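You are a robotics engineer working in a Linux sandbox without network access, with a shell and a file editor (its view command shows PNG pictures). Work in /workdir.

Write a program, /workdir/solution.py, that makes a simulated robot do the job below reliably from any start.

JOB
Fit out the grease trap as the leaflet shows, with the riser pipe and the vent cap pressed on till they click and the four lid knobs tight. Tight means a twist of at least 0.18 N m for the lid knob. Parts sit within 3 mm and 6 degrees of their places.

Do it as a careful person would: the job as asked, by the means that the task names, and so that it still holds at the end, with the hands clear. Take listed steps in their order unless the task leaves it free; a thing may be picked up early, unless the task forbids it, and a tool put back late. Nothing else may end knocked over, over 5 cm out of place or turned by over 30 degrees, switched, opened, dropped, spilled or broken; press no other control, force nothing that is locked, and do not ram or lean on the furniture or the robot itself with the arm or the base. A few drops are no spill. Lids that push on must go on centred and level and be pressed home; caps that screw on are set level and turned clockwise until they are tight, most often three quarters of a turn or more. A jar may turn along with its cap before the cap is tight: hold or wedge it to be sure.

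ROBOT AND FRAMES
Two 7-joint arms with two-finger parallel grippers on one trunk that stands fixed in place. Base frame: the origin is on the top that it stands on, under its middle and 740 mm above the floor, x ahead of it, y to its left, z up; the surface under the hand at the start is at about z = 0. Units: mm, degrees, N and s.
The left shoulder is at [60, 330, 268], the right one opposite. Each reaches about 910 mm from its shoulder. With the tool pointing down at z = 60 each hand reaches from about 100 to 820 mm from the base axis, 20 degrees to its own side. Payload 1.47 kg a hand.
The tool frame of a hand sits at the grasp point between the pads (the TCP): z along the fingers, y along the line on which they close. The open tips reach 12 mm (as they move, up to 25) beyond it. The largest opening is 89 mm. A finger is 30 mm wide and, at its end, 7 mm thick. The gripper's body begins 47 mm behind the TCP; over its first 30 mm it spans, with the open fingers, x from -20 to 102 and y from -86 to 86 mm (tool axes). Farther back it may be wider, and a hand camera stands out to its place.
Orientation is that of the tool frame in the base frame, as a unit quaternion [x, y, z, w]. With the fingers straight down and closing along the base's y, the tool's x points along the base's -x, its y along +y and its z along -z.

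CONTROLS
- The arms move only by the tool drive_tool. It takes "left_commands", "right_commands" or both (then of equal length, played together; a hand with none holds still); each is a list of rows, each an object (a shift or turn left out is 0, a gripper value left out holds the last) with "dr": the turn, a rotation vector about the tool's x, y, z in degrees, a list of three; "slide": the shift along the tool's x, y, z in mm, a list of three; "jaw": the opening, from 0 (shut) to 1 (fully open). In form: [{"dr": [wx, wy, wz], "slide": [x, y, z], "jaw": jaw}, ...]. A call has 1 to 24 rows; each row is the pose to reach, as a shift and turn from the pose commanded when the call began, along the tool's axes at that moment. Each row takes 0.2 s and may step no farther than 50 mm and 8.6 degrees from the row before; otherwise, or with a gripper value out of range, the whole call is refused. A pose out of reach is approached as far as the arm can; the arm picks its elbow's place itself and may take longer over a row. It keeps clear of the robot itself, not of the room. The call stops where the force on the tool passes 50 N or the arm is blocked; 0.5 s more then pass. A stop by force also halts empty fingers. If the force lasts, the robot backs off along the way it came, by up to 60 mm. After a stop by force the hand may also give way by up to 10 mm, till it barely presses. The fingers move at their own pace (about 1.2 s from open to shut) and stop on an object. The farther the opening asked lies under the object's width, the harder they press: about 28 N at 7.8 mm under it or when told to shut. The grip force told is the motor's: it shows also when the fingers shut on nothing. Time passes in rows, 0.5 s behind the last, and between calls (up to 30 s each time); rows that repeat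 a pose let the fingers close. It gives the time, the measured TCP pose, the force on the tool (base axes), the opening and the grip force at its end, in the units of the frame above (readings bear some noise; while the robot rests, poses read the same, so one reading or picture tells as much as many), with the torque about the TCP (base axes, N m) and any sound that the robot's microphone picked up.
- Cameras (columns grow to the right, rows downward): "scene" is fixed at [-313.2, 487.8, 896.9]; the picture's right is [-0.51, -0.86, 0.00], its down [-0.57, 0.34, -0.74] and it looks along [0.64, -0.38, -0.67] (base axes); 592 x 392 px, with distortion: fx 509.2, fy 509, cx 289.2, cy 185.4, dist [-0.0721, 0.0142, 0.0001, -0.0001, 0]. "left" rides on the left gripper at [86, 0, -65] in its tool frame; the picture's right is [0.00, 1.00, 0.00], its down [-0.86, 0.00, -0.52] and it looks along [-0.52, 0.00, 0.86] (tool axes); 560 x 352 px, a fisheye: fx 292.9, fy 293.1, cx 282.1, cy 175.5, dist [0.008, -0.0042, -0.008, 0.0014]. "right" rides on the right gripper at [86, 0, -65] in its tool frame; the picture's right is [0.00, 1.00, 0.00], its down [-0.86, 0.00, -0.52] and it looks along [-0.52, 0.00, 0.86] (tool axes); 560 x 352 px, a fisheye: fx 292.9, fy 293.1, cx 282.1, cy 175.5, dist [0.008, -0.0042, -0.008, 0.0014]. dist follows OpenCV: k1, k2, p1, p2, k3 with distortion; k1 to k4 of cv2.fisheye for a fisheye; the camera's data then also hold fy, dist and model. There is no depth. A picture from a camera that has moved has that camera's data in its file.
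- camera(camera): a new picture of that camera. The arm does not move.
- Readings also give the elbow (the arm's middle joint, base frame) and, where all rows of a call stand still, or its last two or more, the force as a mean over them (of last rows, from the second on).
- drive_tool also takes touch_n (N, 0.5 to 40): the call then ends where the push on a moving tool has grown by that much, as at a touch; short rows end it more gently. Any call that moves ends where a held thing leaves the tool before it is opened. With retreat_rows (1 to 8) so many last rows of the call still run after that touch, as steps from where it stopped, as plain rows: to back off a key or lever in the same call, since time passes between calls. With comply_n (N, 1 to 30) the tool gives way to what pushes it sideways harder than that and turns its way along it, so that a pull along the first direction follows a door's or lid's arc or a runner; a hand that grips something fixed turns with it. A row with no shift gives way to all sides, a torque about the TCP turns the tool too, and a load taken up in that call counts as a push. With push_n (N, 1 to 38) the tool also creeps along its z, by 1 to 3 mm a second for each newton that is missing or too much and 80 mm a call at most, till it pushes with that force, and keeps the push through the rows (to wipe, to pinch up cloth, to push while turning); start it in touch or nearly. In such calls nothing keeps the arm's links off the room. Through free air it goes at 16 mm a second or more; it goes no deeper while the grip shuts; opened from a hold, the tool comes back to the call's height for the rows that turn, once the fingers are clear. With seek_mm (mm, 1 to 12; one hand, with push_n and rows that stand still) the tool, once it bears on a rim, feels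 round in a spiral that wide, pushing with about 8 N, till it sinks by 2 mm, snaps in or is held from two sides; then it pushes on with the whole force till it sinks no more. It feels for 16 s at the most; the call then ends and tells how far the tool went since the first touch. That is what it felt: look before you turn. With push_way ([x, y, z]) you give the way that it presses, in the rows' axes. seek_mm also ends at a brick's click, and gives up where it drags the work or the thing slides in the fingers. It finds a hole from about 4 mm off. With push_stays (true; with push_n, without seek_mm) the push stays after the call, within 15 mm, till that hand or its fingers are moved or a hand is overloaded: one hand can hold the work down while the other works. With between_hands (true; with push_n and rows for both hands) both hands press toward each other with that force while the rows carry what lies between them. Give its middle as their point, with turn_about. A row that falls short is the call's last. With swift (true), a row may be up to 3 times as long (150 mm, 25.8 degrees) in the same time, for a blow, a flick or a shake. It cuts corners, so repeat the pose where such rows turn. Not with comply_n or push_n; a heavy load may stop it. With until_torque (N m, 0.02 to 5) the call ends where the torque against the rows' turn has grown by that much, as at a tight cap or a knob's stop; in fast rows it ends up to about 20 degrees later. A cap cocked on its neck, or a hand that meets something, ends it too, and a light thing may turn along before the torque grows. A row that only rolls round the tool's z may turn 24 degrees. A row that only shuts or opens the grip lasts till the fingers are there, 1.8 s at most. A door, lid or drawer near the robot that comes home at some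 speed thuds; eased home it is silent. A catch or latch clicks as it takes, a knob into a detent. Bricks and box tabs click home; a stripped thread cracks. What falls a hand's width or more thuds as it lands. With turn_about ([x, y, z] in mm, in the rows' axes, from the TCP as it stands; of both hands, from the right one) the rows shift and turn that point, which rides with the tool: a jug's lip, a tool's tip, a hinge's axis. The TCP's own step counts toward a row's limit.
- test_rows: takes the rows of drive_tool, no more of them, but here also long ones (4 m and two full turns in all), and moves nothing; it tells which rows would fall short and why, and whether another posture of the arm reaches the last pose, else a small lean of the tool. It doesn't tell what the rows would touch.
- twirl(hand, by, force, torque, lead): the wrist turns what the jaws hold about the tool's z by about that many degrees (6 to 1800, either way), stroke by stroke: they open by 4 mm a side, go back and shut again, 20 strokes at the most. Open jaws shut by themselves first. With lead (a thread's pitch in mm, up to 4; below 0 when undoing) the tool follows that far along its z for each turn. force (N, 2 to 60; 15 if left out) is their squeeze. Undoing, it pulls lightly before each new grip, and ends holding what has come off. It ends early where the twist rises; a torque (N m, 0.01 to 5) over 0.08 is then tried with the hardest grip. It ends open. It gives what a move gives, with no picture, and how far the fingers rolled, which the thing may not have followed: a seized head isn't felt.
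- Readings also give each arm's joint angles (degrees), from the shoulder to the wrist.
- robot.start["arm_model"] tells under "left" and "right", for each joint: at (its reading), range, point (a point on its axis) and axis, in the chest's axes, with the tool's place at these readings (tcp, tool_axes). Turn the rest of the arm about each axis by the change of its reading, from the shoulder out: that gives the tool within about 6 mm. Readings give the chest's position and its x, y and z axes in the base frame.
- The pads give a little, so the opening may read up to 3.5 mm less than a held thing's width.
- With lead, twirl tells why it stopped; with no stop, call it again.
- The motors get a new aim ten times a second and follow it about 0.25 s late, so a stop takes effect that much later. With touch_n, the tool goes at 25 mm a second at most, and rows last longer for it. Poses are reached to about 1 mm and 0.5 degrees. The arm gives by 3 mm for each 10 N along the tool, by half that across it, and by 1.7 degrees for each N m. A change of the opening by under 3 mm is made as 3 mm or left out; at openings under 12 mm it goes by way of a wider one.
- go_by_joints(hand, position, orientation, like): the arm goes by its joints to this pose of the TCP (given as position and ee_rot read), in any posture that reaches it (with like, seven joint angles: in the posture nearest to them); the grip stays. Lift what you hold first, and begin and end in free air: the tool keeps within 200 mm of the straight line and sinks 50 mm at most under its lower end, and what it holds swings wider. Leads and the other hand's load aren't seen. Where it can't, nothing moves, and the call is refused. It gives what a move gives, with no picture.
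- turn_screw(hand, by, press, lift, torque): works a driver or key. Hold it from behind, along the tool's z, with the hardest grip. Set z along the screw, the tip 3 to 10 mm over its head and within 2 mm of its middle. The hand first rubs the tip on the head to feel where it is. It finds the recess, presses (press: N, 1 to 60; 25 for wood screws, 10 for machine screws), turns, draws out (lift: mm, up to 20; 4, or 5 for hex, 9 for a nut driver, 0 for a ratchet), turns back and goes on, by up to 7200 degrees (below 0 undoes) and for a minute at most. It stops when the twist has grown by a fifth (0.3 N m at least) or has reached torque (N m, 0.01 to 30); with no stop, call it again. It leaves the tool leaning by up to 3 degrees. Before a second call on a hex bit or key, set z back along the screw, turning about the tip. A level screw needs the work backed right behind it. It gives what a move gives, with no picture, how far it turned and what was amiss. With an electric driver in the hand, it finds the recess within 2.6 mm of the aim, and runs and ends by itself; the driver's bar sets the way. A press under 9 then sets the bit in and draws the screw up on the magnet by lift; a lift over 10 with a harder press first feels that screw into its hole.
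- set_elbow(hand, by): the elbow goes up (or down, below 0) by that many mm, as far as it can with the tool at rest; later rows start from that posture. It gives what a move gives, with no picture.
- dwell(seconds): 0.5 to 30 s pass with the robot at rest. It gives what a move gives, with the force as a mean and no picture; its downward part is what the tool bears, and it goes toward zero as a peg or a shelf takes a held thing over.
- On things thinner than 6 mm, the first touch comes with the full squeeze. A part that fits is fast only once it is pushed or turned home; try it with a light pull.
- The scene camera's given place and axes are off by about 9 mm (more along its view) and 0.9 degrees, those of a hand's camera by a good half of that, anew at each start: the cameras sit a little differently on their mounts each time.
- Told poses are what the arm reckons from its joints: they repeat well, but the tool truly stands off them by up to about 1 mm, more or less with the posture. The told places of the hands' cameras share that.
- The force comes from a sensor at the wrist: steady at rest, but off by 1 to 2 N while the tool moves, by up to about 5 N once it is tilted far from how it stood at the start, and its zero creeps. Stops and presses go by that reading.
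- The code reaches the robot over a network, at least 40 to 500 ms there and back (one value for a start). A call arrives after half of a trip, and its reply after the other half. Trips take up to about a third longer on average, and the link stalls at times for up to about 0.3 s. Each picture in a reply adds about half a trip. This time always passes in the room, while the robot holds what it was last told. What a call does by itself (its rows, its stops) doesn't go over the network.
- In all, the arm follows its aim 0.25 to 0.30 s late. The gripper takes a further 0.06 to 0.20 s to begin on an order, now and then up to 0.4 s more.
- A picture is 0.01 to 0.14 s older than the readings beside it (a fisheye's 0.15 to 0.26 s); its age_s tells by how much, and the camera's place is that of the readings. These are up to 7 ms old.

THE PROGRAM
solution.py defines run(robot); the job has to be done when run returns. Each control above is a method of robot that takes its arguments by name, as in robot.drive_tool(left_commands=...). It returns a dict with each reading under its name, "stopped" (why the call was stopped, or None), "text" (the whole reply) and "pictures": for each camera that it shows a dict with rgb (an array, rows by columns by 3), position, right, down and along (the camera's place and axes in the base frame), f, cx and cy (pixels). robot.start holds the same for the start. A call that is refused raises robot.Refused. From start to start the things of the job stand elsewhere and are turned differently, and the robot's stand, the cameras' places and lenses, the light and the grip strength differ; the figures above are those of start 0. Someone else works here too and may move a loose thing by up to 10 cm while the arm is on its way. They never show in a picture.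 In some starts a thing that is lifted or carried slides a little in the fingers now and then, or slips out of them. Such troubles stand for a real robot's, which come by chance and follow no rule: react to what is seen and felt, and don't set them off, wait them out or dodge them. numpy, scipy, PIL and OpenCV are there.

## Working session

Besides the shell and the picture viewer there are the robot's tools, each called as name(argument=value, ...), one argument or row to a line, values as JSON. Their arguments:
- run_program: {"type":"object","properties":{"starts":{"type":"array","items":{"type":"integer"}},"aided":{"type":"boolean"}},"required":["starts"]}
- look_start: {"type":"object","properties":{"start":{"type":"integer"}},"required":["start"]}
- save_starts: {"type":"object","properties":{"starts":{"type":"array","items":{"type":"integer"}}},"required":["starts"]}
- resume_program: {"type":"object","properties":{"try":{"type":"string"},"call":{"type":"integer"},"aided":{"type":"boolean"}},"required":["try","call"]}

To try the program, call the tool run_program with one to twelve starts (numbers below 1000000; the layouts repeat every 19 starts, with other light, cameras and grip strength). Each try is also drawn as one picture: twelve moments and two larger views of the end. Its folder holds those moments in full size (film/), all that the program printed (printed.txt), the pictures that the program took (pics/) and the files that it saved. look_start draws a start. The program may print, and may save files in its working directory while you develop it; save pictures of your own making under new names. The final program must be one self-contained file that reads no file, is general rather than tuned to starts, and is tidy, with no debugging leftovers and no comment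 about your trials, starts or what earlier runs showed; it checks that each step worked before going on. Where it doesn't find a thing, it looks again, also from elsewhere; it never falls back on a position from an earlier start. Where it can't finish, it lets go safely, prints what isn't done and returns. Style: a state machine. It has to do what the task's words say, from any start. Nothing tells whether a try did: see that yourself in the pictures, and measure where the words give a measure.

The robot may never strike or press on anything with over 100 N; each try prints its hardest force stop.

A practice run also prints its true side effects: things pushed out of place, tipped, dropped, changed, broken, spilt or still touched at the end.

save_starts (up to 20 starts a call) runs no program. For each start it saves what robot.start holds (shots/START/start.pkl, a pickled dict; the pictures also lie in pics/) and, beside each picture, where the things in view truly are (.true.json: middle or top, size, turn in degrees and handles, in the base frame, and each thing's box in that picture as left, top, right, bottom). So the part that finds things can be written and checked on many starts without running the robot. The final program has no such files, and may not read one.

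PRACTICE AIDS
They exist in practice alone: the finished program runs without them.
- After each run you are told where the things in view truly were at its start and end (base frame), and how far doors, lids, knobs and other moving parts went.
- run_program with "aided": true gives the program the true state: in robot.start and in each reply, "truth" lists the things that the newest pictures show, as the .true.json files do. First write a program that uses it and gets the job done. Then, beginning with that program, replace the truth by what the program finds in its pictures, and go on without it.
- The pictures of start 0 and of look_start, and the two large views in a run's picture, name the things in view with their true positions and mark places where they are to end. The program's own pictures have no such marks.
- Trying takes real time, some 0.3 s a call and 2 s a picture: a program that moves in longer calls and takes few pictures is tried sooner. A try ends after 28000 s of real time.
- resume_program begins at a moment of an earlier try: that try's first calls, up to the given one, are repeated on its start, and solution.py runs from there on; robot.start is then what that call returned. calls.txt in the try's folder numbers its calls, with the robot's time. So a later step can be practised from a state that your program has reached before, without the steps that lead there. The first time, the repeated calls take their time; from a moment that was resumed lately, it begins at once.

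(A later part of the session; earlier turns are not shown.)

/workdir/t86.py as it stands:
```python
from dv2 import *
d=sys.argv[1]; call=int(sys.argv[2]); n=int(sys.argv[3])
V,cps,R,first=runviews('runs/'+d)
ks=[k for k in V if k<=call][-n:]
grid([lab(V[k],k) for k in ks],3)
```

```bash
cd /workdir && grep -n "" runs/051_start208/trace.txt | sed -n '/DROPPED knob/,$p' | cut -c1-230 | head -150
```

```text
184:DROPPED knob share 0.13 [268. 117. 240.]
185:Setback in INSERT: dropped on purpose
186:[361 t763 cpu105] RECOVER knob
187:Setback in RECOVER: the knob slipped out of the fingers
188:[361 t763 cpu105] RECOVER knob
189:[361 t763 cpu105] LOCATE knob
190:   371 inspect knob [(0.43, 0.64), (0.13, 0.39), (0.0, 0.0), (0.0, 0.0), (0.0, 0.0), (0.03, 0.07), (0.02, 0.05), (0.16, 0.35), (0.11, 0.24), (0.03, 0.07), (0.03, 0.06), ((0.07), 0.1), ((0.12), 0.09), ((0.12), 0.09), ((0.07), 0
191:   371 refit knob (0.81, 0.94, 0.9) at [126.   -0.9  10. ] t0.0
192:   371 refit knob (0.75, 0.57, 0.9) at [270.9 197.   18. ] t0.0
193:   371 refit cap (0.83, 0.99, 1.0) at [320.7 107.6  17.2] t0.0
194:   377 inspect knob [(0.41, 0.55), (0.31, 0.55)] at [154.9  91.1  10. ] t180.0
195:[377 t802 cpu113] PLAN knob
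196:   plan knob right lean 128 w 27 cost 20.6 (4.6 3.2) op 46 38 spot [266. 132.  30.] tilt 89
197:[377 t802 cpu125] PICK knob
198:   382 refit knob (0.26, 0.81, 0.5) at [155.   91.6  10. ] t180.0
199:   385 gripped right 27.6 
200:[387 t841 cpu125] SET_DOWN knob
201:   390 load knob [(0.38, [0.8, 1.3, -0.1, -0.0, -0.0, 0.0]), (0.38, [2.3, 1.4, -1.4, -0.0, -0.6, 0.0])] at [257.2 131.2 203.2] t89.9
202:   392 set down right -3.2 
203:[395 t863 cpu126] LOCATE knob
204:   401 inspect knob [(0.46, 0.69), (0.08, 0.18), (0.38, 0.73)] at [256.4 135.5  21.5] t90.0
205:[401 t875 cpu127] PLAN knob
206:   plan knob right lean 75 w 27 cost 14.0 (2.2 4.3) op 46 38 seat+0 [ 420. -259.  124.] tilt 0
207:[401 t875 cpu130] PICK knob
208:   406 refit knob (0.58, 0.8, 0.7) at [256.8 134.9  22.4] t90.7
209:   409 gripped right 26.1 
210:[411 t900 cpu130] INSERT knob
211:   415 load knob [(0.54, [-1.8, 0.8, 1.7, 0.0, -0.0, 0.0]), (0.6, [-1.2, 0.7, 1.0, 0.0, -2.2, 0.0])] at [ 420.8 -256.4  261.1] t0.1
212:   415 refit closed tank (0.6, 1.0, 0.9) at [ 335.4 -159.6   67. ] t0.0
213:   419 load knob [(0.57, [-0.5, 0.2, 0.4, -0.0, 0.0, -0.0]), (0.63, [0.2, 0.1, -0.3, -0.0, -1.9, -0.0])] at [ 421.  -258.3  156.2] t0.0
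214:   419 refit closed tank (0.53, 0.67, 2.9) at [ 335.2 -159.9   67. ] t0.0
215:   421 inserted right ((13.6), array([ 0.3, -0.6,  0.7])) 
216:   423 load knob [(0.8, [11.7, -0.4, 3.0, -0.0, 0.0, -0.0]), (0.8, [10.0, -0.5, 4.2, -0.0, -3.2, -0.0])] at [ 419.5 -260.5  132.6] t0.1
217:[426 t922 cpu130] SCREW knob
218:   431 refit closed tank (0.7, 1.0, 3.4) at [ 336. -159.   67.] t0.0
219:   431 refit knob (0.09, 0.72, 3.3) at [ 421.3 -259.5  127.8] t0.0
220:   431 refit knob (0.09, 0.7, 1.5) at [ 420.7 -257.7  135.8] t0.0
221:Setback in SCREW: the knob is not in its place
222:[431 t929 cpu131] RECOVER knob
223:[432 t931 cpu131] LOCATE knob
224:   442 inspect knob [(0.59, 0.69), (0.08, 0.2), (0.02, 0.04), (0.02, 0.04), (0.02, 0.04), (0.0, 0.0), (0.0, 0.0), (0.01, 0.05), (0.01, 0.05), (0.04, 0.09), (0.03, 0.08), ((0.1), 0.05), ((0.1), 0.04), ((0.08), 0.02), ((0.08), 0
225:   448 inspect knob [(0.29, 0.38), (0.06, 0.17), (0.17, 0.34)] at [ 217.4 -382.7   18. ] t0.0
226:[448 t970 cpu139] PLAN knob
227:   plan knob left lean -15 w 27 cost 7.6 (2.6 3.0) op 46 38 seat+0 [421. -59. 124.] tilt 0
228:[448 t970 cpu143] PICK knob
229:   452 refused left (array([21., 26., 14., 65.,  2., 80.,  2.]), array([78., 43.,  0., 61., -1., 61.,  3.])) 
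230:   454 refused left (array([36., 26., 10., 64.,  1., 79.,  2.]), array([78., 43.,  0., 61., -1., 61.,  3.])) 
231:   456 refused left (array([67., 29.,  4., 62., -1., 76.,  3.]), array([78., 43.,  0., 61., -1., 61.,  3.])) 
232:   458 refused left (array([74., 29.,  3., 62., -2., 74.,  4.]), array([78., 43.,  0., 61., -1., 61.,  3.])) 
233:Setback in PICK: there is no clear way for the left hand
234:[458 t990 cpu143] RECOVER knob
235:[458 t990 cpu143] LOCATE knob
236:   471 inspect knob [(0.52, 0.65), (0.24, 0.51), (0.22, 0.44), (0.03, 0.07), (0.09, 0.2), (0.18, 0.56), (0.16, 0.54), (0.02, 0.04), (0.02, 0.06), (0.09, 0.27), (0.1, 0.28), ((0.13), 0.2), ((0.14), 0.13), ((0.08), 0.12), ((0.13
237:   477 inspect knob [(0.3, 0.39), (0.08, 0.22), (0.17, 0.34)] at [ 217.5 -382.5   18. ] t0.0
238:[477 t1030 cpu152] PLAN knob
239:   plan knob right lean 15 w 27 cost 11.4 (6.1 2.0) op 46 38 seat+0 [251. -59. 124.] tilt 0
240:[477 t1030 cpu157] PICK knob
241:   482 refit knob (0.3, 0.86, 2.2) at [ 215.4 -383.2   18. ] t0.0
242:   485 gripped right 26.4 
243:Setback in PICK: the knob slipped out of the fingers
244:[486 t1054 cpu157] RECOVER knob
245:[487 t1056 cpu157] LOCATE knob
246:   497 inspect knob [(0.52, 0.62), (0.14, 0.33), (0.24, 0.43), (0.05, 0.11), (0.05, 0.11), (0.15, 0.31), (0.05, 0.13), (0.03, 0.07), (0.03, 0.07), (0.07, 0.14), (0.05, 0.13), ((0.12), 0.09), ((0.12), 0.08), ((0.11), 0.07), ((0
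247:   503 inspect knob [(0.31, 0.39), (0.26, 0.66), (0.17, 0.33)] at [ 214.6 -383.9   18. ] t0.0
248:   514 inspect knob [(0.51, 0.64), (0.12, 0.23), (0.05, 0.11)] at [ 216.9 -384.1   18. ] t180.0
249:[514 t1111 cpu166] PLAN knob
250:   plan knob right lean 128 w 27 cost 25.0 (7.7 4.0) op 46 38 spot [ 196. -430.   30.] tilt 89
251:[514 t1111 cpu178] PICK knob
252:   522 refit knob (0.21, 0.8, 1.4) at [ 216.5 -385.4   18. ] t180.0
253:Setback in PICK: the knob is no longer where it was
254:[522 t1145 cpu178] RECOVER knob
255:[523 t1147 cpu178] LOCATE knob
256:   533 inspect knob [(0.51, 0.62), (0.16, 0.35), (0.33, 0.62), (0.03, 0.08), (0.02, 0.06), (0.06, 0.15), (0.12, 0.43), (0.04, 0.09), (0.02, 0.06), (0.0, 0.0), (0.0, 0.0), ((0.18), 0.23), ((0.13), 0.21), ((0.16), 0.18), ((0.15)
257:   539 inspect knob [(0.34, 0.42), (0.05, 0.14), (0.16, 0.31)] at [ 214.9 -383.7   18. ] t0.0
258:[539 t1183 cpu187] PLAN knob
259:   plan knob left lean -15 w 27 cost 11.8 (6.8 3.0) op 46 38 seat+0 [421. -59. 124.] tilt 0
260:[539 t1183 cpu192] PICK knob
261:Setback in PICK: the left hand was stopped on its way down: the pose is out of reach
262:[548 t1209 cpu192] RECOVER knob
263:[549 t1210 cpu192] LOCATE knob
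264:   561 inspect knob [(0.51, 0.63), (0.26, 0.55), (0.12, 0.25), (0.03, 0.06), (0.09, 0.2), (0.19, 0.59), (0.15, 0.54), (0.02, 0.03), (0.02, 0.06), (0.18, 0.51), (0.19, 0.52), ((0.14), 0.12), ((0.11), 0.07), ((0.1), 0.06), ((0.0
265:   567 inspect knob [(0.31, 0.4), (0.07, 0.21), (0.16, 0.33)] at [ 214.7 -384.    18. ] t0.0
266:[567 t1247 cpu201] PLAN knob
267:   plan knob right lean 30 w 27 cost 13.5 (5.6 4.8) op 46 38 seat+0 [421. -59. 125.] tilt 0
268:[567 t1247 cpu205] PICK knob
269:   572 refit knob (0.24, 0.75, 2.3) at [ 214.4 -381.8   18. ] t0.0
270:   575 gripped right 27.9 
271:[577 t1273 cpu205] INSERT knob
272:   581 load knob [(0.35, [3.7, 0.2, 9.1, -0.0, -0.0, -0.0]), (0.42, [5.1, 0.5, 9.1, 0.0, 6.4, -0.0])] at [422.  -58.  184.6] t0.1
273:   581 refit closed tank (0.6, 1.0, 0.9) at [ 336.7 -158.6   67. ] t0.0
274:   585 load knob [(0.32, [0.8, 0.2, -1.4, -0.0, -0.0, -0.0]), (0.37, [1.4, 0.2, -0.1, -0.0, 6.3, -0.0])] at [420.3 -58.8 156.5] t0.1
275:   585 refit closed tank (0.58, 1.0, 0.6) at [ 337.  -158.6   67. ] t0.0
276:   587 inserted right ((-2.5), array([ 2.6, -0.2,  1.3])) 
277:[590 t1292 cpu206] SCREW knob
278:   595 refit closed tank (0.67, 1.0, 1.6) at [ 335.7 -159.    67. ] t0.0
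279:   595 refit knob (0.35, 0.92, 2.2) at [420.7 -57.6 132.9] t0.0
280:   595 refit knob (0.34, 0.92, 2.0) at [420.6 -57.7 133.2] t0.0
281:   598 twirl right (False, (7.3), (-23.2)) []
282:Setback in SCREW: the knob is not tight
283:[601 t1327 cpu206] RECOVER knob
284:[601 t1327 cpu206] SCREW knob
285:   605 refit closed tank (0.61, 1.0, 1.0) at [ 336.5 -159.4   67. ] t0.0
286:   605 refit knob (0.33, 0.95, 3.6) at [420.2 -59.2 134.5] t0.0
287:   605 refit knob (0.34, 0.95, 1.8) at [419.4 -59.4 135.7] t0.0
288:   608 twirl right (False, (5.4), (-33.2)) []
289:Setback in SCREW: the knob is not tight
290:[611 t1364 cpu206] RECOVER knob
291:[611 t1364 cpu206] SCREW knob
292:   615 refit closed tank (0.69, 1.0, 1.0) at [ 335.6 -159.5   67. ] t0.0
293:   615 refit knob (0.36, 0.97, 4.9) at [419.5 -60.4 135.6] t0.0
294:   615 refit knob (0.36, 0.97, 2.0) at [419.6 -60.8 136.1] t0.0
295:Setback in SCREW: the right hand was stopped on its way down: stopped in row 1 (right hand): the force on the tool changed by as much as was asked; the commanded pose now lies on the row's line, as far along as the tool got
296:[625 t1622 cpu207] RECOVER knob
297:[626 t1623 cpu207] LOCATE knob
298:   636 inspect knob [(0.03, 0.1), (0.39, 0.71), (0.04, 0.1), (0.02, 0.06), (0.02, 0.06), (0.01, 0.07), (0.0, 0.0), (0.0, 0.0), (0.39, 0.71), (0.1, 0.18), ((0.1), 0.04), ((0.07), 0.03), ((0.07), -0.01), ((0.07), -0.01)] at [420
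299:   642 inspect knob [(0.05, 0.13), (0.25, 0.41)] at [421.  -59.3 123.2] t2.2
300:[642 t1659 cpu214] SCREW knob
301:   647 refit closed tank (0.64, 1.0, 2.7) at [ 335.3 -158.2   67. ] t0.0
302:   647 refit knob (0.34, 0.97, 4.2) at [420.1 -58.8 134.7] t0.0
303:   647 refit knob (0.34, 0.97, 2.5) at [420.2 -59.2 135.2] t0.0
304:   660 twirl right (False, (1.8), (154.4)) []
305:Setback in SCREW: the knob is not tight
306:[663 t2063 cpu214] FINISH knob
307:GAVE UP knob []
308:[663 t2063 cpu214] CHOOSE knob
309:DONE knob [] setbacks 11 plans 8
310:[663 t2063 cpu214] LOCATE cap
311:   669 inspect cap [(0.75, 0.82), (0.49, 0.82)] at [320.9 108.   17.3] t0.0
312:[669 t2079 cpu215] PLAN cap
313:   plan cap right lean 0 w 30 cost 6.4 (2.6 3.8) op 49 41 seat+0 [ 337. -248.  127.] tilt 0
314:[669 t2079 cpu216] PICK cap
315:   674 refit cap (0.81, 1.0, 0.4) at [320.6 108.2  17.3] t0.0
316:   677 gripped right 30.0 
317:[679 t2100 cpu216] INSERT cap
318:DROPPED cap share 0.65 [ 358. -223.  234.]
319:Setback in INSERT: dropped on purpose
320:[683 t2106 cpu216] RECOVER cap
321:Setback in RECOVER: the cap slipped out of the fingers
322:[683 t2106 cpu216] RECOVER cap
323:[683 t2106 cpu216] LOCATE cap
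324:   693 inspect cap [(0.0, 0.03), (0.0, 0.09), (0.0, 0.16), (0.51, 0.77), (0.0, 0.0)] at [ 347.3 -177.1  130.5] t3.2
325:   699 inspect cap [(0.46, 0.76)] at [ 347.1 -177.4  130.5] t3.2
326:[699 t2135 cpu218] PLAN cap
327:Setback in PLAN: no hand can take the cap as it lies
328:[699 t2135 cpu228] RECOVER cap
329:[699 t2135 cpu228] LOCATE cap
330:   708 inspect cap [(0.48, 0.8), (0.0, 0.18), (0.0, 0.1), (0.49, 0.74), (0.0, 0.0)] at [ 347.4 -177.   130.2] t1.0
331:   714 inspect cap [(0.43, 0.72)] at [ 347.  -177.5  130.5] t3.2
332:[714 t2165 cpu230] PLAN cap
333:Setback in PLAN: no hand can take the cap as it lies
```

```bash
cd /workdir && cat src/h_scene.py
```

```text
# ---------------------------------------------------------------------------
# What is known of the table
# ---------------------------------------------------------------------------

BOARD_TOP = 8.0
MOST_DEPTH = 3.0                    # how far into the ground a fit may put a part
STAND = ([cylinder(radius, z, 60, y) for y in (-330, 330) for radius, z in ((50, (0, 330)), (64, (0, 12)))]
         + [cylinder(48, (0, 85)), box((-100, 75), 30, (80, 110)), cylinder(17, (0, 900), -42)])
STOCK = {"tank": 1, "lid": 1, "leaflet": 1, "inlet baffle": 1, "outlet baffle": 1, "basket": 1, "riser": 1, "knob": 4, "cap": 1}


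@dataclass(eq=False)
class Thing:
    model: Model
    pose: np.ndarray = None         # None while its place isn't known
    seat: np.ndarray = None         # its pose in the tank's frame, once it is in its place
    done: bool = False
    certainty: float = 0.0          # the evidence that it lies that way round and not the other
    lost: bool = False              # it has fallen, and its pose only tells where to look first

    @property
    def name(self):
        return self.model.name

    @property
    def part(self):
        return PARTS[self.name]

    @property
    def colour(self):
        return SIGNS[self.name][0].colour

    @property
    def centre(self):
        return apply(self.pose, self.model.middle)

    @property
    def solids(self):
        return moved(self.model.solids, self.pose)


def patches(mask, least_area, top):
    """Boxes of the given height over the larger patches of an overhead mask."""
    labels, count = ndimage.label(ndimage.binary_opening(mask, iterations=2))
    grid, found = plane_grid(0, CELL), []
    for label in range(1, count + 1):
        cells = grid[labels == label][:, :2]
        if len(cells) * CELL ** 2 > least_area:
            (x, y), (length, width), yaw = cv2.minAreaRect(cells.astype(np.float32))
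            found.append(box(length / 2 + CELL / 2, width / 2 + CELL / 2, (0, top)).moved(flat(x, y, 0, yaw)))
    return found


class Scene:
    def __init__(self):
        self.things = [Thing(MODELS[name]) for name, count in STOCK.items() for _ in range(count)]
        self.tank = self.things[0]
        self.boards, self.racks = [], []
        self.clutter = [box((-60, 720), 960, (0, 135)), box((470, 720), 960, (0, 275))]     # until the table is surveyed
        self.table = self.bare = np.zeros(plane_grid(0, CELL).shape[:2], bool)

    def named(self, name):
        return [thing for thing in self.things if thing.name == name]

    def solids(self, without=()):
        known = [thing for thing in self.things if thing.pose is not None and thing not in without]
        return STAND + self.racks + [solid for thing in known for solid in thing.solids]

    def obstacles(self, without=()):
        return self.solids(without) + self.clutter + ([] if self.tank.pose is None else moved(RAILS, self.tank.pose))

    def inland(self, points):
        """How far the points lie from the table's edge."""
        cells = plane_grid(0, CELL)[self.table][:, :2]
        return np.minimum(points[..., :2] - cells.min(axis=0), cells.max(axis=0) - points[..., :2]).min(axis=-1)

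    def ground(self, point):
        if self.tank.pose is not None and box(122, 72, 999).moved(self.tank.pose).distance(point) < 0:
            return FLOOR
        on_board = any(board.distance(np.r_[point[:2], 1]) < 0 for board in self.boards)
        return BOARD_TOP if on_board else 0.0

    def depth(self, thing, T):
        """How far a part would reach into the ground at T."""
        foot = min(apply(T, thing.model.skin), key=lambda point: point[2])
        return max(0.0, self.ground(foot) - foot[2]) * (thing.name in PARTS)

    def admits(self, thing, T):
        """Whether a part could lie at T without reaching into the ground or the leaflet."""
        sheets = [solid for leaflet in self.named("leaflet") if leaflet.pose is not None for solid in leaflet.solids]
        inside = thing.name in PARTS and clearance(apply(T, thing.model.skin), sheets) < -2 * MOST_DEPTH
        return self.depth(thing, T) < MOST_DEPTH and not inside

    def landing(self, thing, T):
        """Where a thing that falls straight down from T first meets something."""
        points, solids = apply(T, thing.model.skin), self.solids([thing])
        height = points[:, 2].min()
        drops = (drop for drop in np.arange(0, height, 4) if clearance(points - drop * UP, solids) < 0)
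        return raised(T, -next(drops, height))

    def close_tank(self):
        """From here on the tank, its lid and what is under the lid count as one thing."""
        self.tank.model = MODELS["closed tank"]
        self.things = [thing for thing in self.things if thing.seat is None]

    def put(self, thing, T):
        """Notes a thing's pose; what sits in the tank goes with the tank."""
        thing.pose = T
        for other in self.things if thing is self.tank else ():
            if other.seat is not None:
                other.pose = T @ other.seat

    def neighbours(self, thing):
        """The loose parts around a thing, the nearest first."""
        apart = {other: clearance(apply(other.pose, other.model.skin), thing.solids, 140) for other in self.things
                 if other is not thing and other.name in PARTS and other.pose is not None and other.seat is None}
        return sorted((other for other in apart if apart[other] < 140), key=apart.get)

    def free_seats(self, thing):
        taken = [other.seat[:2, 3] for other in self.named(thing.name) if other.seat is not None and other is not thing]
        return [seat for seat in thing.part.seats if all(np.linalg.norm(seat[:2, 3] - xy) > 20 for xy in taken)]

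    def seat_under(self, thing):
        """The seat on which a round part already stands, or None."""
        upright = tilt(thing.pose) < 15 or thing.name == "riser" and tilt(thing.pose) > 165
        for seat in self.free_seats(thing) if thing.name in ROUND_PARTS and upright else ():
            off = thing.centre - apply(self.tank.pose @ seat, thing.model.middle)
            if np.linalg.norm(off[:2]) < 5 and abs(off[2]) < thing.part.slack + 3:
                return seat
        return None

    def map_table(self, views):
        """Finds the table's extent, its bare wood, the green boards and any cloth on it."""
        masks = [view.clear_pixels(STAND) for view in views]
        grid = plane_grid(0, CELL)
        share, seen = overhead(views, masks, ["wood", "green", "orange"], 0)
        evidence = (share - 0.45) * seen
        across = best_run(evidence[(grid[:, 0, 0] > -30) & (grid[:, 0, 0] < 220)].sum(axis=0))
        self.table = np.zeros(share.shape, bool)
        self.table[best_run(evidence[:, across].sum(axis=1)), across] = True
        level = evidence[:, across].sum(axis=1) / (seen[:, across].sum(axis=1) + 1)
        far_edge = (level - np.roll(level, 4) < -0.14) & (grid[:, 0, 0] > 620)      # more wood may stand behind it
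        self.table[np.cumsum(far_edge) > 0] = False
        shares = {colour: cv2.blur(overhead(views, masks, [colour], z)[0], (3, 3)) * self.table
                  for colour, z in (("wood", 0), ("green", BOARD_TOP), ("orange", 30))}
        self.bare = shares["wood"] + shares["green"] > 0.35
        self.boards = patches(shares["green"] > 0.4, 3000, BOARD_TOP)
        self.clutter = patches(shares["orange"] > 0.4, 2500, 90)

    def free_spots(self, thing, count=50):
        """Level places with room around the thing; the near, roomy ones far from the table's edge come first."""
        grid = plane_grid(0, CELL)[::4, ::4]
        room = (ndimage.distance_transform_edt(self.bare) * CELL)[::4, ::4] + 30
        for solid in self.obstacles([thing]):
            room = np.minimum(room, np.min([solid.distance(grid + z * UP) for z in (4, 60, 115)], axis=0))
        for board in self.boards:
            outside = Solid(board.frame, board.half + 999 * UP).distance(grid)
            room, grid[outside < 0, 2] = np.minimum(room, np.abs(outside)), BOARD_TOP
        size, inland = thing.model.radius, self.inland(grid)
        worth = np.minimum(room - size, 50) + 0.3 * np.minimum(inland, 280) - 0.3 * np.linalg.norm(grid - thing.centre, axis=-1)
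        worth[(room < size + 10) | (inland < max(110, size + 30)) | (grid[..., 0] < 130)] = -np.inf
        spots = []
        while len(spots) < count and np.isfinite(worth.max()):
            spots.append(grid[np.unravel_index(worth.argmax(), worth.shape)])
            worth[np.linalg.norm(grid - spots[-1], axis=-1) < 55] = -np.inf
        return spots
```

```bash
cd /workdir && python3 q1.py 051_start208 584 663 | cut -c1-480 | grep -v "go_by_joints" | head -70
```

```text
584 dwell right {'seconds': 0.5} t 1284.2 [413.7, -62.9, 188.0] [63.0, -18.0, -29.0, 152.0, -38.0, 17.0, -143.0] F [0.2, -0.8, 0.7] op 27.9 
585 camera right {'camera': 'right'} t None None 0 F None op None taken
586 drive_tool right {'touch_n': 4.0, 'rows': (2, {'slide': [2.6, 0.0, 7.6], 'dr': [-0.1, -0.0, -0.1]})} t 1285.9 [414.9, -62.4, 180.1] [63.0, -17.0, -29.0, 152.0, -38.0, 15.0, -144.0] F [0.4, 0.1, 0.6] op 27.9 right joints allow a turn about the tool's z of: [360.0, -50.0]
587 drive_tool right {'touch_n': 4.0, 'rows': (5, {'slide': [10.5, 0.0, 18.2], 'dr': [0.0, 0.0, 0.0]})} t 1287.6 [416.0, -61.8, 160.0] [61.0, -13.0, -29.0, 153.0, -40.0, 10.0, -141.0] F [2.6, -0.2, 1.3] op 27.9 right joints allow a turn about the tool's z of: [360.0, -60.0]
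588 drive_tool right {'rows': (1, {'jaw': 0.4})} t 1289.2 [414.7, -61.9, 158.5] [61.0, -13.0, -29.0, 153.0, -41.0, 10.0, -141.0] F [0.3, -0.7, 0.5] op 38.1 right joints allow a turn about the tool's z of: [360.0, -60.0]
589 drive_tool right {'rows': (3, {'slide': [-15.0, 0.0, -26.0], 'dr': [0.0, 0.0, 0.0]})} t 1290.5 [415.4, -62.3, 189.5] [63.0, -18.0, -29.0, 152.0, -37.0, 17.0, -144.0] F [0.2, -0.5, 0.5] op 38.1 right joints allow a turn about the tool's z of: [360.0, -50.0]
590 drive_tool right {'rows': (1, {'slide': [-14.0, 0.0, -24.3], 'dr': [0.0, 0.0, 0.0]})} t 1291.5 [415.2, -62.6, 217.5] [65.0, -22.0, -29.0, 150.0, -34.0, 23.0, -147.0] F [0.4, -0.7, 0.1] op 38.1 right joints allow a turn about the tool's z of: [360.0, -50.0]
592 drive_tool right {'rows': (1, {'jaw': 0.5})} t 1299.6 [422.0, -57.7, 209.7] [37.0, -2.0, -0.0, 122.0, -0.0, 60.0, 157.0] F [0.7, -0.7, 0.4] op 44.1 right joints allow a turn about the tool's z of: [10.0, -330.0]
593 drive_tool right {'touch_n': 6.0, 'rows': (2, {'slide': [0.0, 0.0, 23.0], 'dr': [0.0, 0.0, 0.0]})} t 1301.3 [421.3, -57.8, 186.7] [37.0, -1.0, -0.0, 125.0, -0.0, 56.0, 157.0] F [0.4, -0.6, 0.4] op 44.1 right joints allow a turn about the tool's z of: [10.0, -330.0]
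594 dwell right {'seconds': 0.5} t 1302.5 [421.3, -57.7, 187.1] [37.0, -1.0, -0.0, 125.0, -0.0, 56.0, 157.0] F [0.4, -0.4, 0.1] op 44.1 
595 camera right {'camera': 'right'} t None None 0 F None op None taken
596 drive_tool right {'rows': (1, {'slide': [1.0, 1.1, 0.0], 'dr': [0.0, 0.0, 0.0]})} t 1304.0 [420.2, -58.0, 187.1] [37.0, -1.0, -0.0, 125.0, -0.0, 56.0, 157.0] F [0.3, -0.1, 0.1] op 44.1 right joints allow a turn about the tool's z of: [10.0, -330.0]
597 drive_tool right {'touch_n': 6.0, 'rows': (2, {'slide': [0.0, 0.0, 31.0], 'dr': [0.0, 0.0, 0.0]})} t 1306.0 [420.4, -58.2, 155.7] [37.0, 2.0, 0.0, 128.0, -0.0, 51.0, 157.0] F [0.2, -0.3, 0.0] op 44.1 right joints allow a turn about the tool's z of: [10.0, -330.0]
598 twirl right {'by': 1800, 'force': 20, 'torque': 0.3, 'lead': 1.0} t 1323.3 [421.4, -57.6, 160.3] [32.0, 1.0, 5.0, 127.0, 0.0, 51.0, -23.0] F [1.3, 0.3, 1.1] op 14.7 fingers rolled: 0.0 | strokes: 0 | stopped: the grip shut on nothing
599 drive_tool right {'rows': (1, {'jaw': 0.5})} t 1324.7 [421.4, -57.6, 160.2] [32.0, 1.0, 5.0, 127.0, 0.0, 51.0, -23.0] F [0.4, -0.1, 0.4] op 44.1 right joints allow a turn about the tool's z of: [190.0, -150.0]
600 drive_tool right {'rows': (4, {'slide': [0.1, -0.1, -30.0], 'dr': [0.0, 0.0, 0.0]})} t 1326.2 [421.5, -57.8, 190.6] [32.0, -1.0, 5.0, 124.0, 0.0, 56.0, -23.0] F [0.9, -0.2, 0.2] op 44.1 right joints allow a turn about the tool's z of: [190.0, -150.0]
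601 drive_tool right {'rows': (1, {'slide': [0.1, -0.0, -19.7], 'dr': [0.0, 0.0, 0.0]})} t 1327.2 [420.4, -57.4, 209.7] [32.0, -2.0, 5.0, 123.0, 0.0, 59.0, -23.0] F [0.3, -0.3, 0.3] op 44.1 right joints allow a turn about the tool's z of: [190.0, -150.0]
603 drive_tool right {'touch_n': 6.0, 'rows': (2, {'slide': [0.0, 0.0, 23.0], 'dr': [0.0, 0.0, 0.0]})} t 1332.3 [420.0, -58.6, 186.4] [33.0, -1.0, 4.0, 125.0, 0.0, 56.0, -143.0] F [0.6, 0.1, 0.6] op 44.1 right joints allow a turn about the tool's z of: [310.0, -30.0]
604 dwell right {'seconds': 0.5} t 1333.5 [420.1, -58.5, 186.5] [33.0, -1.0, 4.0, 125.0, 0.0, 56.0, -143.0] F [0.5, -0.1, 0.5] op 44.1 
605 camera right {'camera': 'right'} t None None 0 F None op None taken
606 drive_tool right {'rows': (1, {'slide': [-0.8, -0.4, 0.0], 'dr': [0.0, 0.0, 0.0]})} t 1334.9 [421.7, -59.1, 186.4] [33.0, -1.0, 4.0, 125.0, 0.0, 56.0, -144.0] F [0.3, 0.0, 0.2] op 44.1 right joints allow a turn about the tool's z of: [310.0, -30.0]
607 drive_tool right {'touch_n': 6.0, 'rows': (2, {'slide': [0.0, 0.0, 31.0], 'dr': [0.0, 0.0, 0.0]})} t 1336.9 [421.3, -59.1, 155.7] [33.0, 2.0, 4.0, 127.0, -0.0, 51.0, -143.0] F [0.4, -0.4, 0.5] op 44.1 right joints allow a turn about the tool's z of: [310.0, -30.0]
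608 twirl right {'by': 1800, 'force': 20, 'torque': 0.3, 'lead': 1.0} t 1359.8 [419.7, -59.3, 158.4] [29.0, 1.0, 8.0, 128.0, -0.0, 51.0, -33.0] F [0.7, -0.4, 0.7] op 15.6 fingers rolled: 290.0 | strokes: 2 | stopped: the grip shut on nothing
609 drive_tool right {'rows': (1, {'jaw': 0.5})} t 1361.4 [419.7, -59.3, 158.3] [29.0, 1.0, 8.0, 128.0, -0.0, 51.0, -33.0] F [0.3, -0.4, 0.4] op 43.5 right joints allow a turn about the tool's z of: [200.0, -140.0]
610 drive_tool right {'rows': (4, {'slide': [0.1, 0.1, -30.0], 'dr': [0.0, 0.0, 0.0]})} t 1363.0 [419.6, -59.7, 188.6] [29.0, -1.0, 8.0, 125.0, 0.0, 56.0, -34.0] F [0.7, 0.2, 0.2] op 43.5 right joints allow a turn about the tool's z of: [200.0, -140.0]
611 drive_tool right {'rows': (1, {'slide': [0.1, 0.0, -21.6], 'dr': [0.0, 0.0, 0.0]})} t 1363.9 [419.9, -59.5, 210.1] [29.0, -3.0, 8.0, 123.0, 0.0, 59.0, -34.0] F [0.1, -0.4, 0.0] op 43.5 right joints allow a turn about the tool's z of: [210.0, -140.0]
613 drive_tool right {'touch_n': 6.0, 'rows': (2, {'slide': [0.0, 0.0, 23.0], 'dr': [0.0, 0.0, 0.0]})} t 1369.5 [421.4, -59.2, 187.1] [25.0, -1.0, 12.0, 125.0, 0.0, 56.0, 111.0] F [0.7, -0.3, 1.1] op 43.5 right joints allow a turn about the tool's z of: [60.0, -280.0]
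614 dwell right {'seconds': 0.5} t 1370.7 [421.1, -59.4, 186.7] [25.0, -1.0, 12.0, 125.0, 0.0, 56.0, 111.0] F [0.2, -0.4, 0.5] op 43.5 
615 camera right {'camera': 'right'} t None None 0 F None op None taken
616 drive_tool right {'rows': (1, {'slide': [-0.1, 0.9, 0.0], 'dr': [0.0, 0.0, 0.0]})} t 1372.1 [419.7, -58.4, 186.4] [25.0, -1.0, 12.0, 125.0, 0.0, 56.0, 111.0] F [0.1, -0.3, 0.7] op 43.5 right joints allow a turn about the tool's z of: [60.0, -280.0]
617 drive_tool right {'touch_n': 6.0, 'rows': (2, {'slide': [0.0, 0.0, 31.0], 'dr': [0.0, 0.0, 0.0]})} t 1374.1 [420.1, -58.5, 155.5] [25.0, 2.0, 12.0, 128.0, -0.0, 51.0, 112.0] F [0.0, -0.3, 0.5] op 43.5 right joints allow a turn about the tool's z of: [60.0, -280.0]
618 twirl right {'by': 1800, 'force': 20, 'torque': 0.3, 'lead': 1.0} t 1435.8 [419.1, -59.7, 154.4] [22.0, 1.0, 15.0, 128.0, -1.0, 50.0, 152.0] F [0.8, -0.1, 0.7] op 41.7 fingers rolled: 940.0 | strokes: 6
619 drive_tool right {'touch_n': 6.0, 'rows': (1, {'slide': [-0.0, -0.0, -1.6], 'dr': [0.0, 0.0, 0.0]})} t 1436.8 [419.4, -59.7, 155.4] [22.0, 1.0, 15.0, 128.0, -1.0, 50.0, 152.0] F [0.6, -0.2, 0.3] op 41.7 right joints allow a turn about the tool's z of: [20.0, -320.0]
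620 twirl right {'by': 1800, 'force': 20, 'torque': 0.3, 'lead': 1.0} t 1498.5 [420.0, -59.8, 155.0] [20.0, 1.0, 17.0, 129.0, -1.0, 50.0, 154.0] F [-0.1, 0.0, 0.1] op 41.7 fingers rolled: 900.0 | strokes: 6
621 drive_tool right {'touch_n': 6.0, 'rows': (1, {'slide': [-0.0, -0.0, -1.0], 'dr': [0.0, 0.0, 0.0]})} t 1499.5 [420.2, -59.8, 156.3] [20.0, 1.0, 17.0, 128.0, -1.0, 50.0, 154.0] F [0.0, 0.0, 0.3] op 41.7 right joints allow a turn about the tool's z of: [20.0, -320.0]
622 twirl right {'by': 1800, 'force': 20, 'torque': 0.3, 'lead': 1.0} t 1559.4 [420.3, -59.6, 159.2] [20.0, 1.0, 17.0, 128.0, -1.0, 51.0, 154.0] F [-0.1, 0.1, 0.0] op 24.3 fingers rolled: 900.0 | strokes: 6
623 drive_tool right {'touch_n': 6.0, 'rows': (1, {'slide': [0.0, 0.0, 3.2], 'dr': [0.0, 0.0, 0.0]})} t 1560.3 [420.7, -59.0, 158.3] [20.0, 1.0, 17.0, 128.0, -1.0, 50.0, 154.0] F [-0.8, -0.4, 4.3] op 24.9 right joints allow a turn about the tool's z of: [20.0, -320.0]
624 twirl right {'by': 1800, 'force': 20, 'torque': 0.3, 'lead': 1.0} t 1620.4 [419.5, -60.3, 158.6] [20.0, 1.0, 17.0, 128.0, -0.0, 51.0, 154.0] F [0.4, -0.1, 0.2] op 24.0 fingers rolled: 900.0 | strokes: 6
625 drive_tool right {'touch_n': 6.0, 'rows': (1, {'slide': [0.0, 0.0, 2.6], 'dr': [0.0, 0.0, 0.0]})} t 1621.7 [420.0, -59.9, 158.3] [20.0, 1.0, 17.0, 128.0, -0.0, 51.0, 154.0] F [0.6, -0.4, 0.7] op 24.3 right joints allow a turn about the tool's z of: [20.0, -330.0] | stopped in row 1 (right hand): the force on the tool changed by as much as was asked; the commanded pose now lies on the row's line, as far along as the tool got
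626 drive_tool right {'rows': (2, {'slide': [-0.1, -0.2, -51.7], 'dr': [0.0, 0.0, 0.0]})} t 1622.8 [419.5, -60.2, 210.1] [20.0, -3.0, 17.0, 123.0, 1.0, 59.0, 153.0] F [0.0, 0.4, 0.1] op 24.0 right joints allow a turn about the tool's z of: [20.0, -320.0]
628 drive_tool right {'rows': (1, {'jaw': 1.0})} t 1631.7 [396.0, -63.0, 304.3] [34.0, -10.0, 4.0, 115.0, 1.0, 75.0, -142.0] F [0.2, -0.5, -0.1] op 88.8 right joints allow a turn about the tool's z of: [320.0, -30.0]
629 dwell right {'seconds': 0.5} t 1633.0 [396.0, -63.0, 304.2] [34.0, -10.0, 4.0, 115.0, 1.0, 75.0, -142.0] F [0.3, -0.3, -0.2] op 88.8 
630 camera right {'camera': 'right'} t None None 0 F None op None taken
632 dwell right {'seconds': 0.5} t 1640.7 [424.0, -84.2, 304.1] [27.0, -8.0, 6.0, 113.0, 1.0, 75.0, 123.0] F [0.8, -0.6, -0.1] op 88.8 
633 camera right {'camera': 'right'} t None None 0 F None op None taken
635 dwell right {'seconds': 0.5} t 1645.0 [445.5, -55.3, 304.2] [30.0, -1.0, 6.0, 106.0, -0.0, 76.0, 36.0] F [0.2, -0.5, 0.0] op 88.8 
636 camera right {'camera': 'right'} t None None 0 F None op None taken
638 dwell right {'seconds': 0.5} t 1654.3 [401.1, -55.1, 196.1] [31.0, -4.0, 8.0, 127.0, 0.0, 57.0, 39.0] F [0.2, -0.2, 0.1] op 88.8 
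639 camera right {'camera': 'right'} t None None 0 F None op None taken
641 dwell right {'seconds': 0.5} t 1658.7 [417.0, -80.0, 195.5] [32.0, -4.0, 4.0, 127.0, 0.0, 57.0, -55.0] F [0.6, -0.4, 0.3] op 88.8 
642 camera right {'camera': 'right'} t None None 0 F None op None taken
644 drive_tool right {'rows': (1, {'jaw': 0.5})} t 1665.8 [420.2, -58.7, 209.6] [26.0, -3.0, 10.0, 123.0, 1.0, 59.0, 111.0] F [0.4, 0.2, 0.3] op 44.4 right joints allow a turn about the tool's z of: [60.0, -280.0]
645 drive_tool right {'touch_n': 6.0, 'rows': (2, {'slide': [0.0, 0.0, 23.0], 'dr': [0.0, 0.0, 0.0]})} t 1667.5 [420.1, -58.7, 186.5] [26.0, -1.0, 10.0, 125.0, 0.0, 56.0, 111.0] F [0.5, -0.5, 0.1] op 44.4 right joints allow a turn about the tool's z of: [60.0, -280.0]
646 dwell right {'seconds': 0.5} t 1668.8 [420.2, -58.6, 186.9] [26.0, -1.0, 10.0, 125.0, 0.0, 56.0, 111.0] F [0.5, -0.9, 0.2] op 44.4 
647 camera right {'camera': 'right'} t None None 0 F None op None taken
648 drive_tool right {'rows': (1, {'slide': [-2.3, 0.6, 0.0], 'dr': [0.0, 0.0, 0.0]})} t 1670.2 [419.2, -56.4, 186.6] [27.0, -1.0, 11.0, 125.0, 0.0, 56.0, 112.0] F [0.2, 0.0, 0.3] op 44.4 right joints allow a turn about the tool's z of: [60.0, -280.0]
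649 drive_tool right {'touch_n': 6.0, 'rows': (2, {'slide': [0.0, 0.0, 31.0], 'dr': [0.0, 0.0, 0.0]})} t 1672.2 [418.6, -56.8, 155.3] [26.0, 2.0, 11.0, 128.0, -0.0, 50.0, 112.0] F [0.6, 0.0, 0.1] op 44.4 right joints allow a turn about the tool's z of: [60.0, -280.0]
650 twirl right {'by': 1800, 'force': 20, 'torque': 0.3, 'lead': 1.0} t 1734.0 [420.1, -59.6, 154.8] [22.0, 1.0, 15.0, 128.0, -0.0, 50.0, 153.0] F [0.2, 0.1, 0.2] op 39.9 fingers rolled: 940.0 | strokes: 6
651 drive_tool right {'touch_n': 6.0, 'rows': (1, {'slide': [-0.0, -0.0, -1.2], 'dr': [0.0, 0.0, 0.0]})} t 1734.9 [419.9, -59.5, 156.0] [22.0, 1.0, 15.0, 128.0, -0.0, 50.0, 153.0] F [0.2, 0.1, 0.3] op 39.9 right joints allow a turn about the tool's z of: [20.0, -320.0]
652 twirl right {'by': 1800, 'force': 20, 'torque': 0.3, 'lead': 1.0} t 1796.7 [419.6, -60.0, 155.5] [20.0, 1.0, 17.0, 128.0, -1.0, 50.0, 154.0] F [0.5, 0.2, 0.2] op 39.3 fingers rolled: 900.0 | strokes: 6
653 drive_tool right {'touch_n': 6.0, 'rows': (1, {'slide': [-0.0, -0.0, -0.5], 'dr': [0.0, 0.0, 0.0]})} t 1797.7 [419.6, -60.0, 155.5] [20.0, 1.0, 17.0, 128.0, -1.0, 50.0, 154.0] F [0.7, 0.2, 0.3] op 39.3 right joints allow a turn about the tool's z of: [20.0, -320.0]
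654 twirl right {'by': 1800, 'force': 20, 'torque': 0.3, 'lead': 1.0} t 1859.5 [419.9, -59.8, 156.5] [21.0, 1.0, 16.0, 128.0, -1.0, 50.0, 154.0] F [0.9, 0.2, 0.1] op 39.6 fingers rolled: 900.0 | strokes: 6
655 drive_tool right {'touch_n': 6.0, 'rows': (1, {'slide': [0.0, 0.0, 0.5], 'dr': [0.0, 0.0, 0.0]})} t 1860.5 [420.0, -59.8, 155.6] [21.0, 1.0, 16.0, 128.0, -1.0, 50.0, 154.0] F [0.8, 0.0, 0.1] op 39.6 right joints allow a turn about the tool's z of: [20.0, -330.0]
656 twirl right {'by': 1800, 'force': 20, 'torque': 0.3, 'lead': 1.0} t 1921.9 [419.9, -59.4, 155.2] [21.0, 2.0, 16.0, 128.0, -1.0, 50.0, 154.0] F [0.8, -0.2, 0.0] op 39.3 fingers rolled: 900.0 | strokes: 6
657 drive_tool right {'touch_n': 6.0, 'rows': (1, {'slide': [0.0, -0.0, -0.8], 'dr': [0.0, 0.0, 0.0]})} t 1923.0 [419.8, -59.3, 156.0] [21.0, 2.0, 16.0, 128.0, -1.0, 51.0, 154.0] F [0.7, -0.1, -0.6] op 39.3 right joints allow a turn about the tool's z of: [20.0, -330.0]
658 twirl right {'by': 1800, 'force': 20, 'torque': 0.3, 'lead': 1.0} t 1996.2 [419.6, -59.5, 156.4] [21.0, 2.0, 16.0, 128.0, -1.0, 51.0, 155.0] F [0.9, 0.0, 0.2] op 39.3 fingers rolled: 900.0 | strokes: 6
659 drive_tool right {'touch_n': 6.0, 'rows': (1, {'slide': [0.0, 0.0, 0.4], 'dr': [0.0, 0.0, 0.0]})} t 1997.2 [419.7, -59.6, 155.3] [21.0, 2.0, 16.0, 128.0, -1.0, 51.0, 155.0] F [1.1, 0.0, -0.1] op 39.3 right joints allow a turn about the tool's z of: [20.0, -330.0]
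660 twirl right {'by': 1800, 'force': 20, 'torque': 0.3, 'lead': 1.0} t 2058.7 [420.8, -60.2, 154.8] [21.0, 2.0, 16.0, 127.0, -0.0, 51.0, 154.0] F [0.7, -0.3, 0.2] op 39.3 fingers rolled: 900.0 | strokes: 6
661 drive_tool right {'rows': (1, {'jaw': 0.5})} t 2060.0 [420.8, -60.2, 154.7] [21.0, 2.0, 16.0, 127.0, -0.0, 51.0, 154.0] F [0.8, -0.2, 0.2] op 44.1 right joints allow a turn about the tool's z of: [20.0, -330.0]
662 drive_tool right {'rows': (4, {'slide': [0.2, 0.2, -30.0], 'dr': [0.0, 0.0, 0.0]})} t 2061.6 [419.9, -60.4, 185.1] [21.0, -1.0, 16.0, 125.0, 0.0, 56.0, 154.0] F [0.8, -0.9, -0.2] op 44.1 right joints allow a turn about the tool's z of: [20.0, -330.0]
```

```bash
cd /workdir && python3 t86.py 051_start208 442 9
```

```text
(no output)
```

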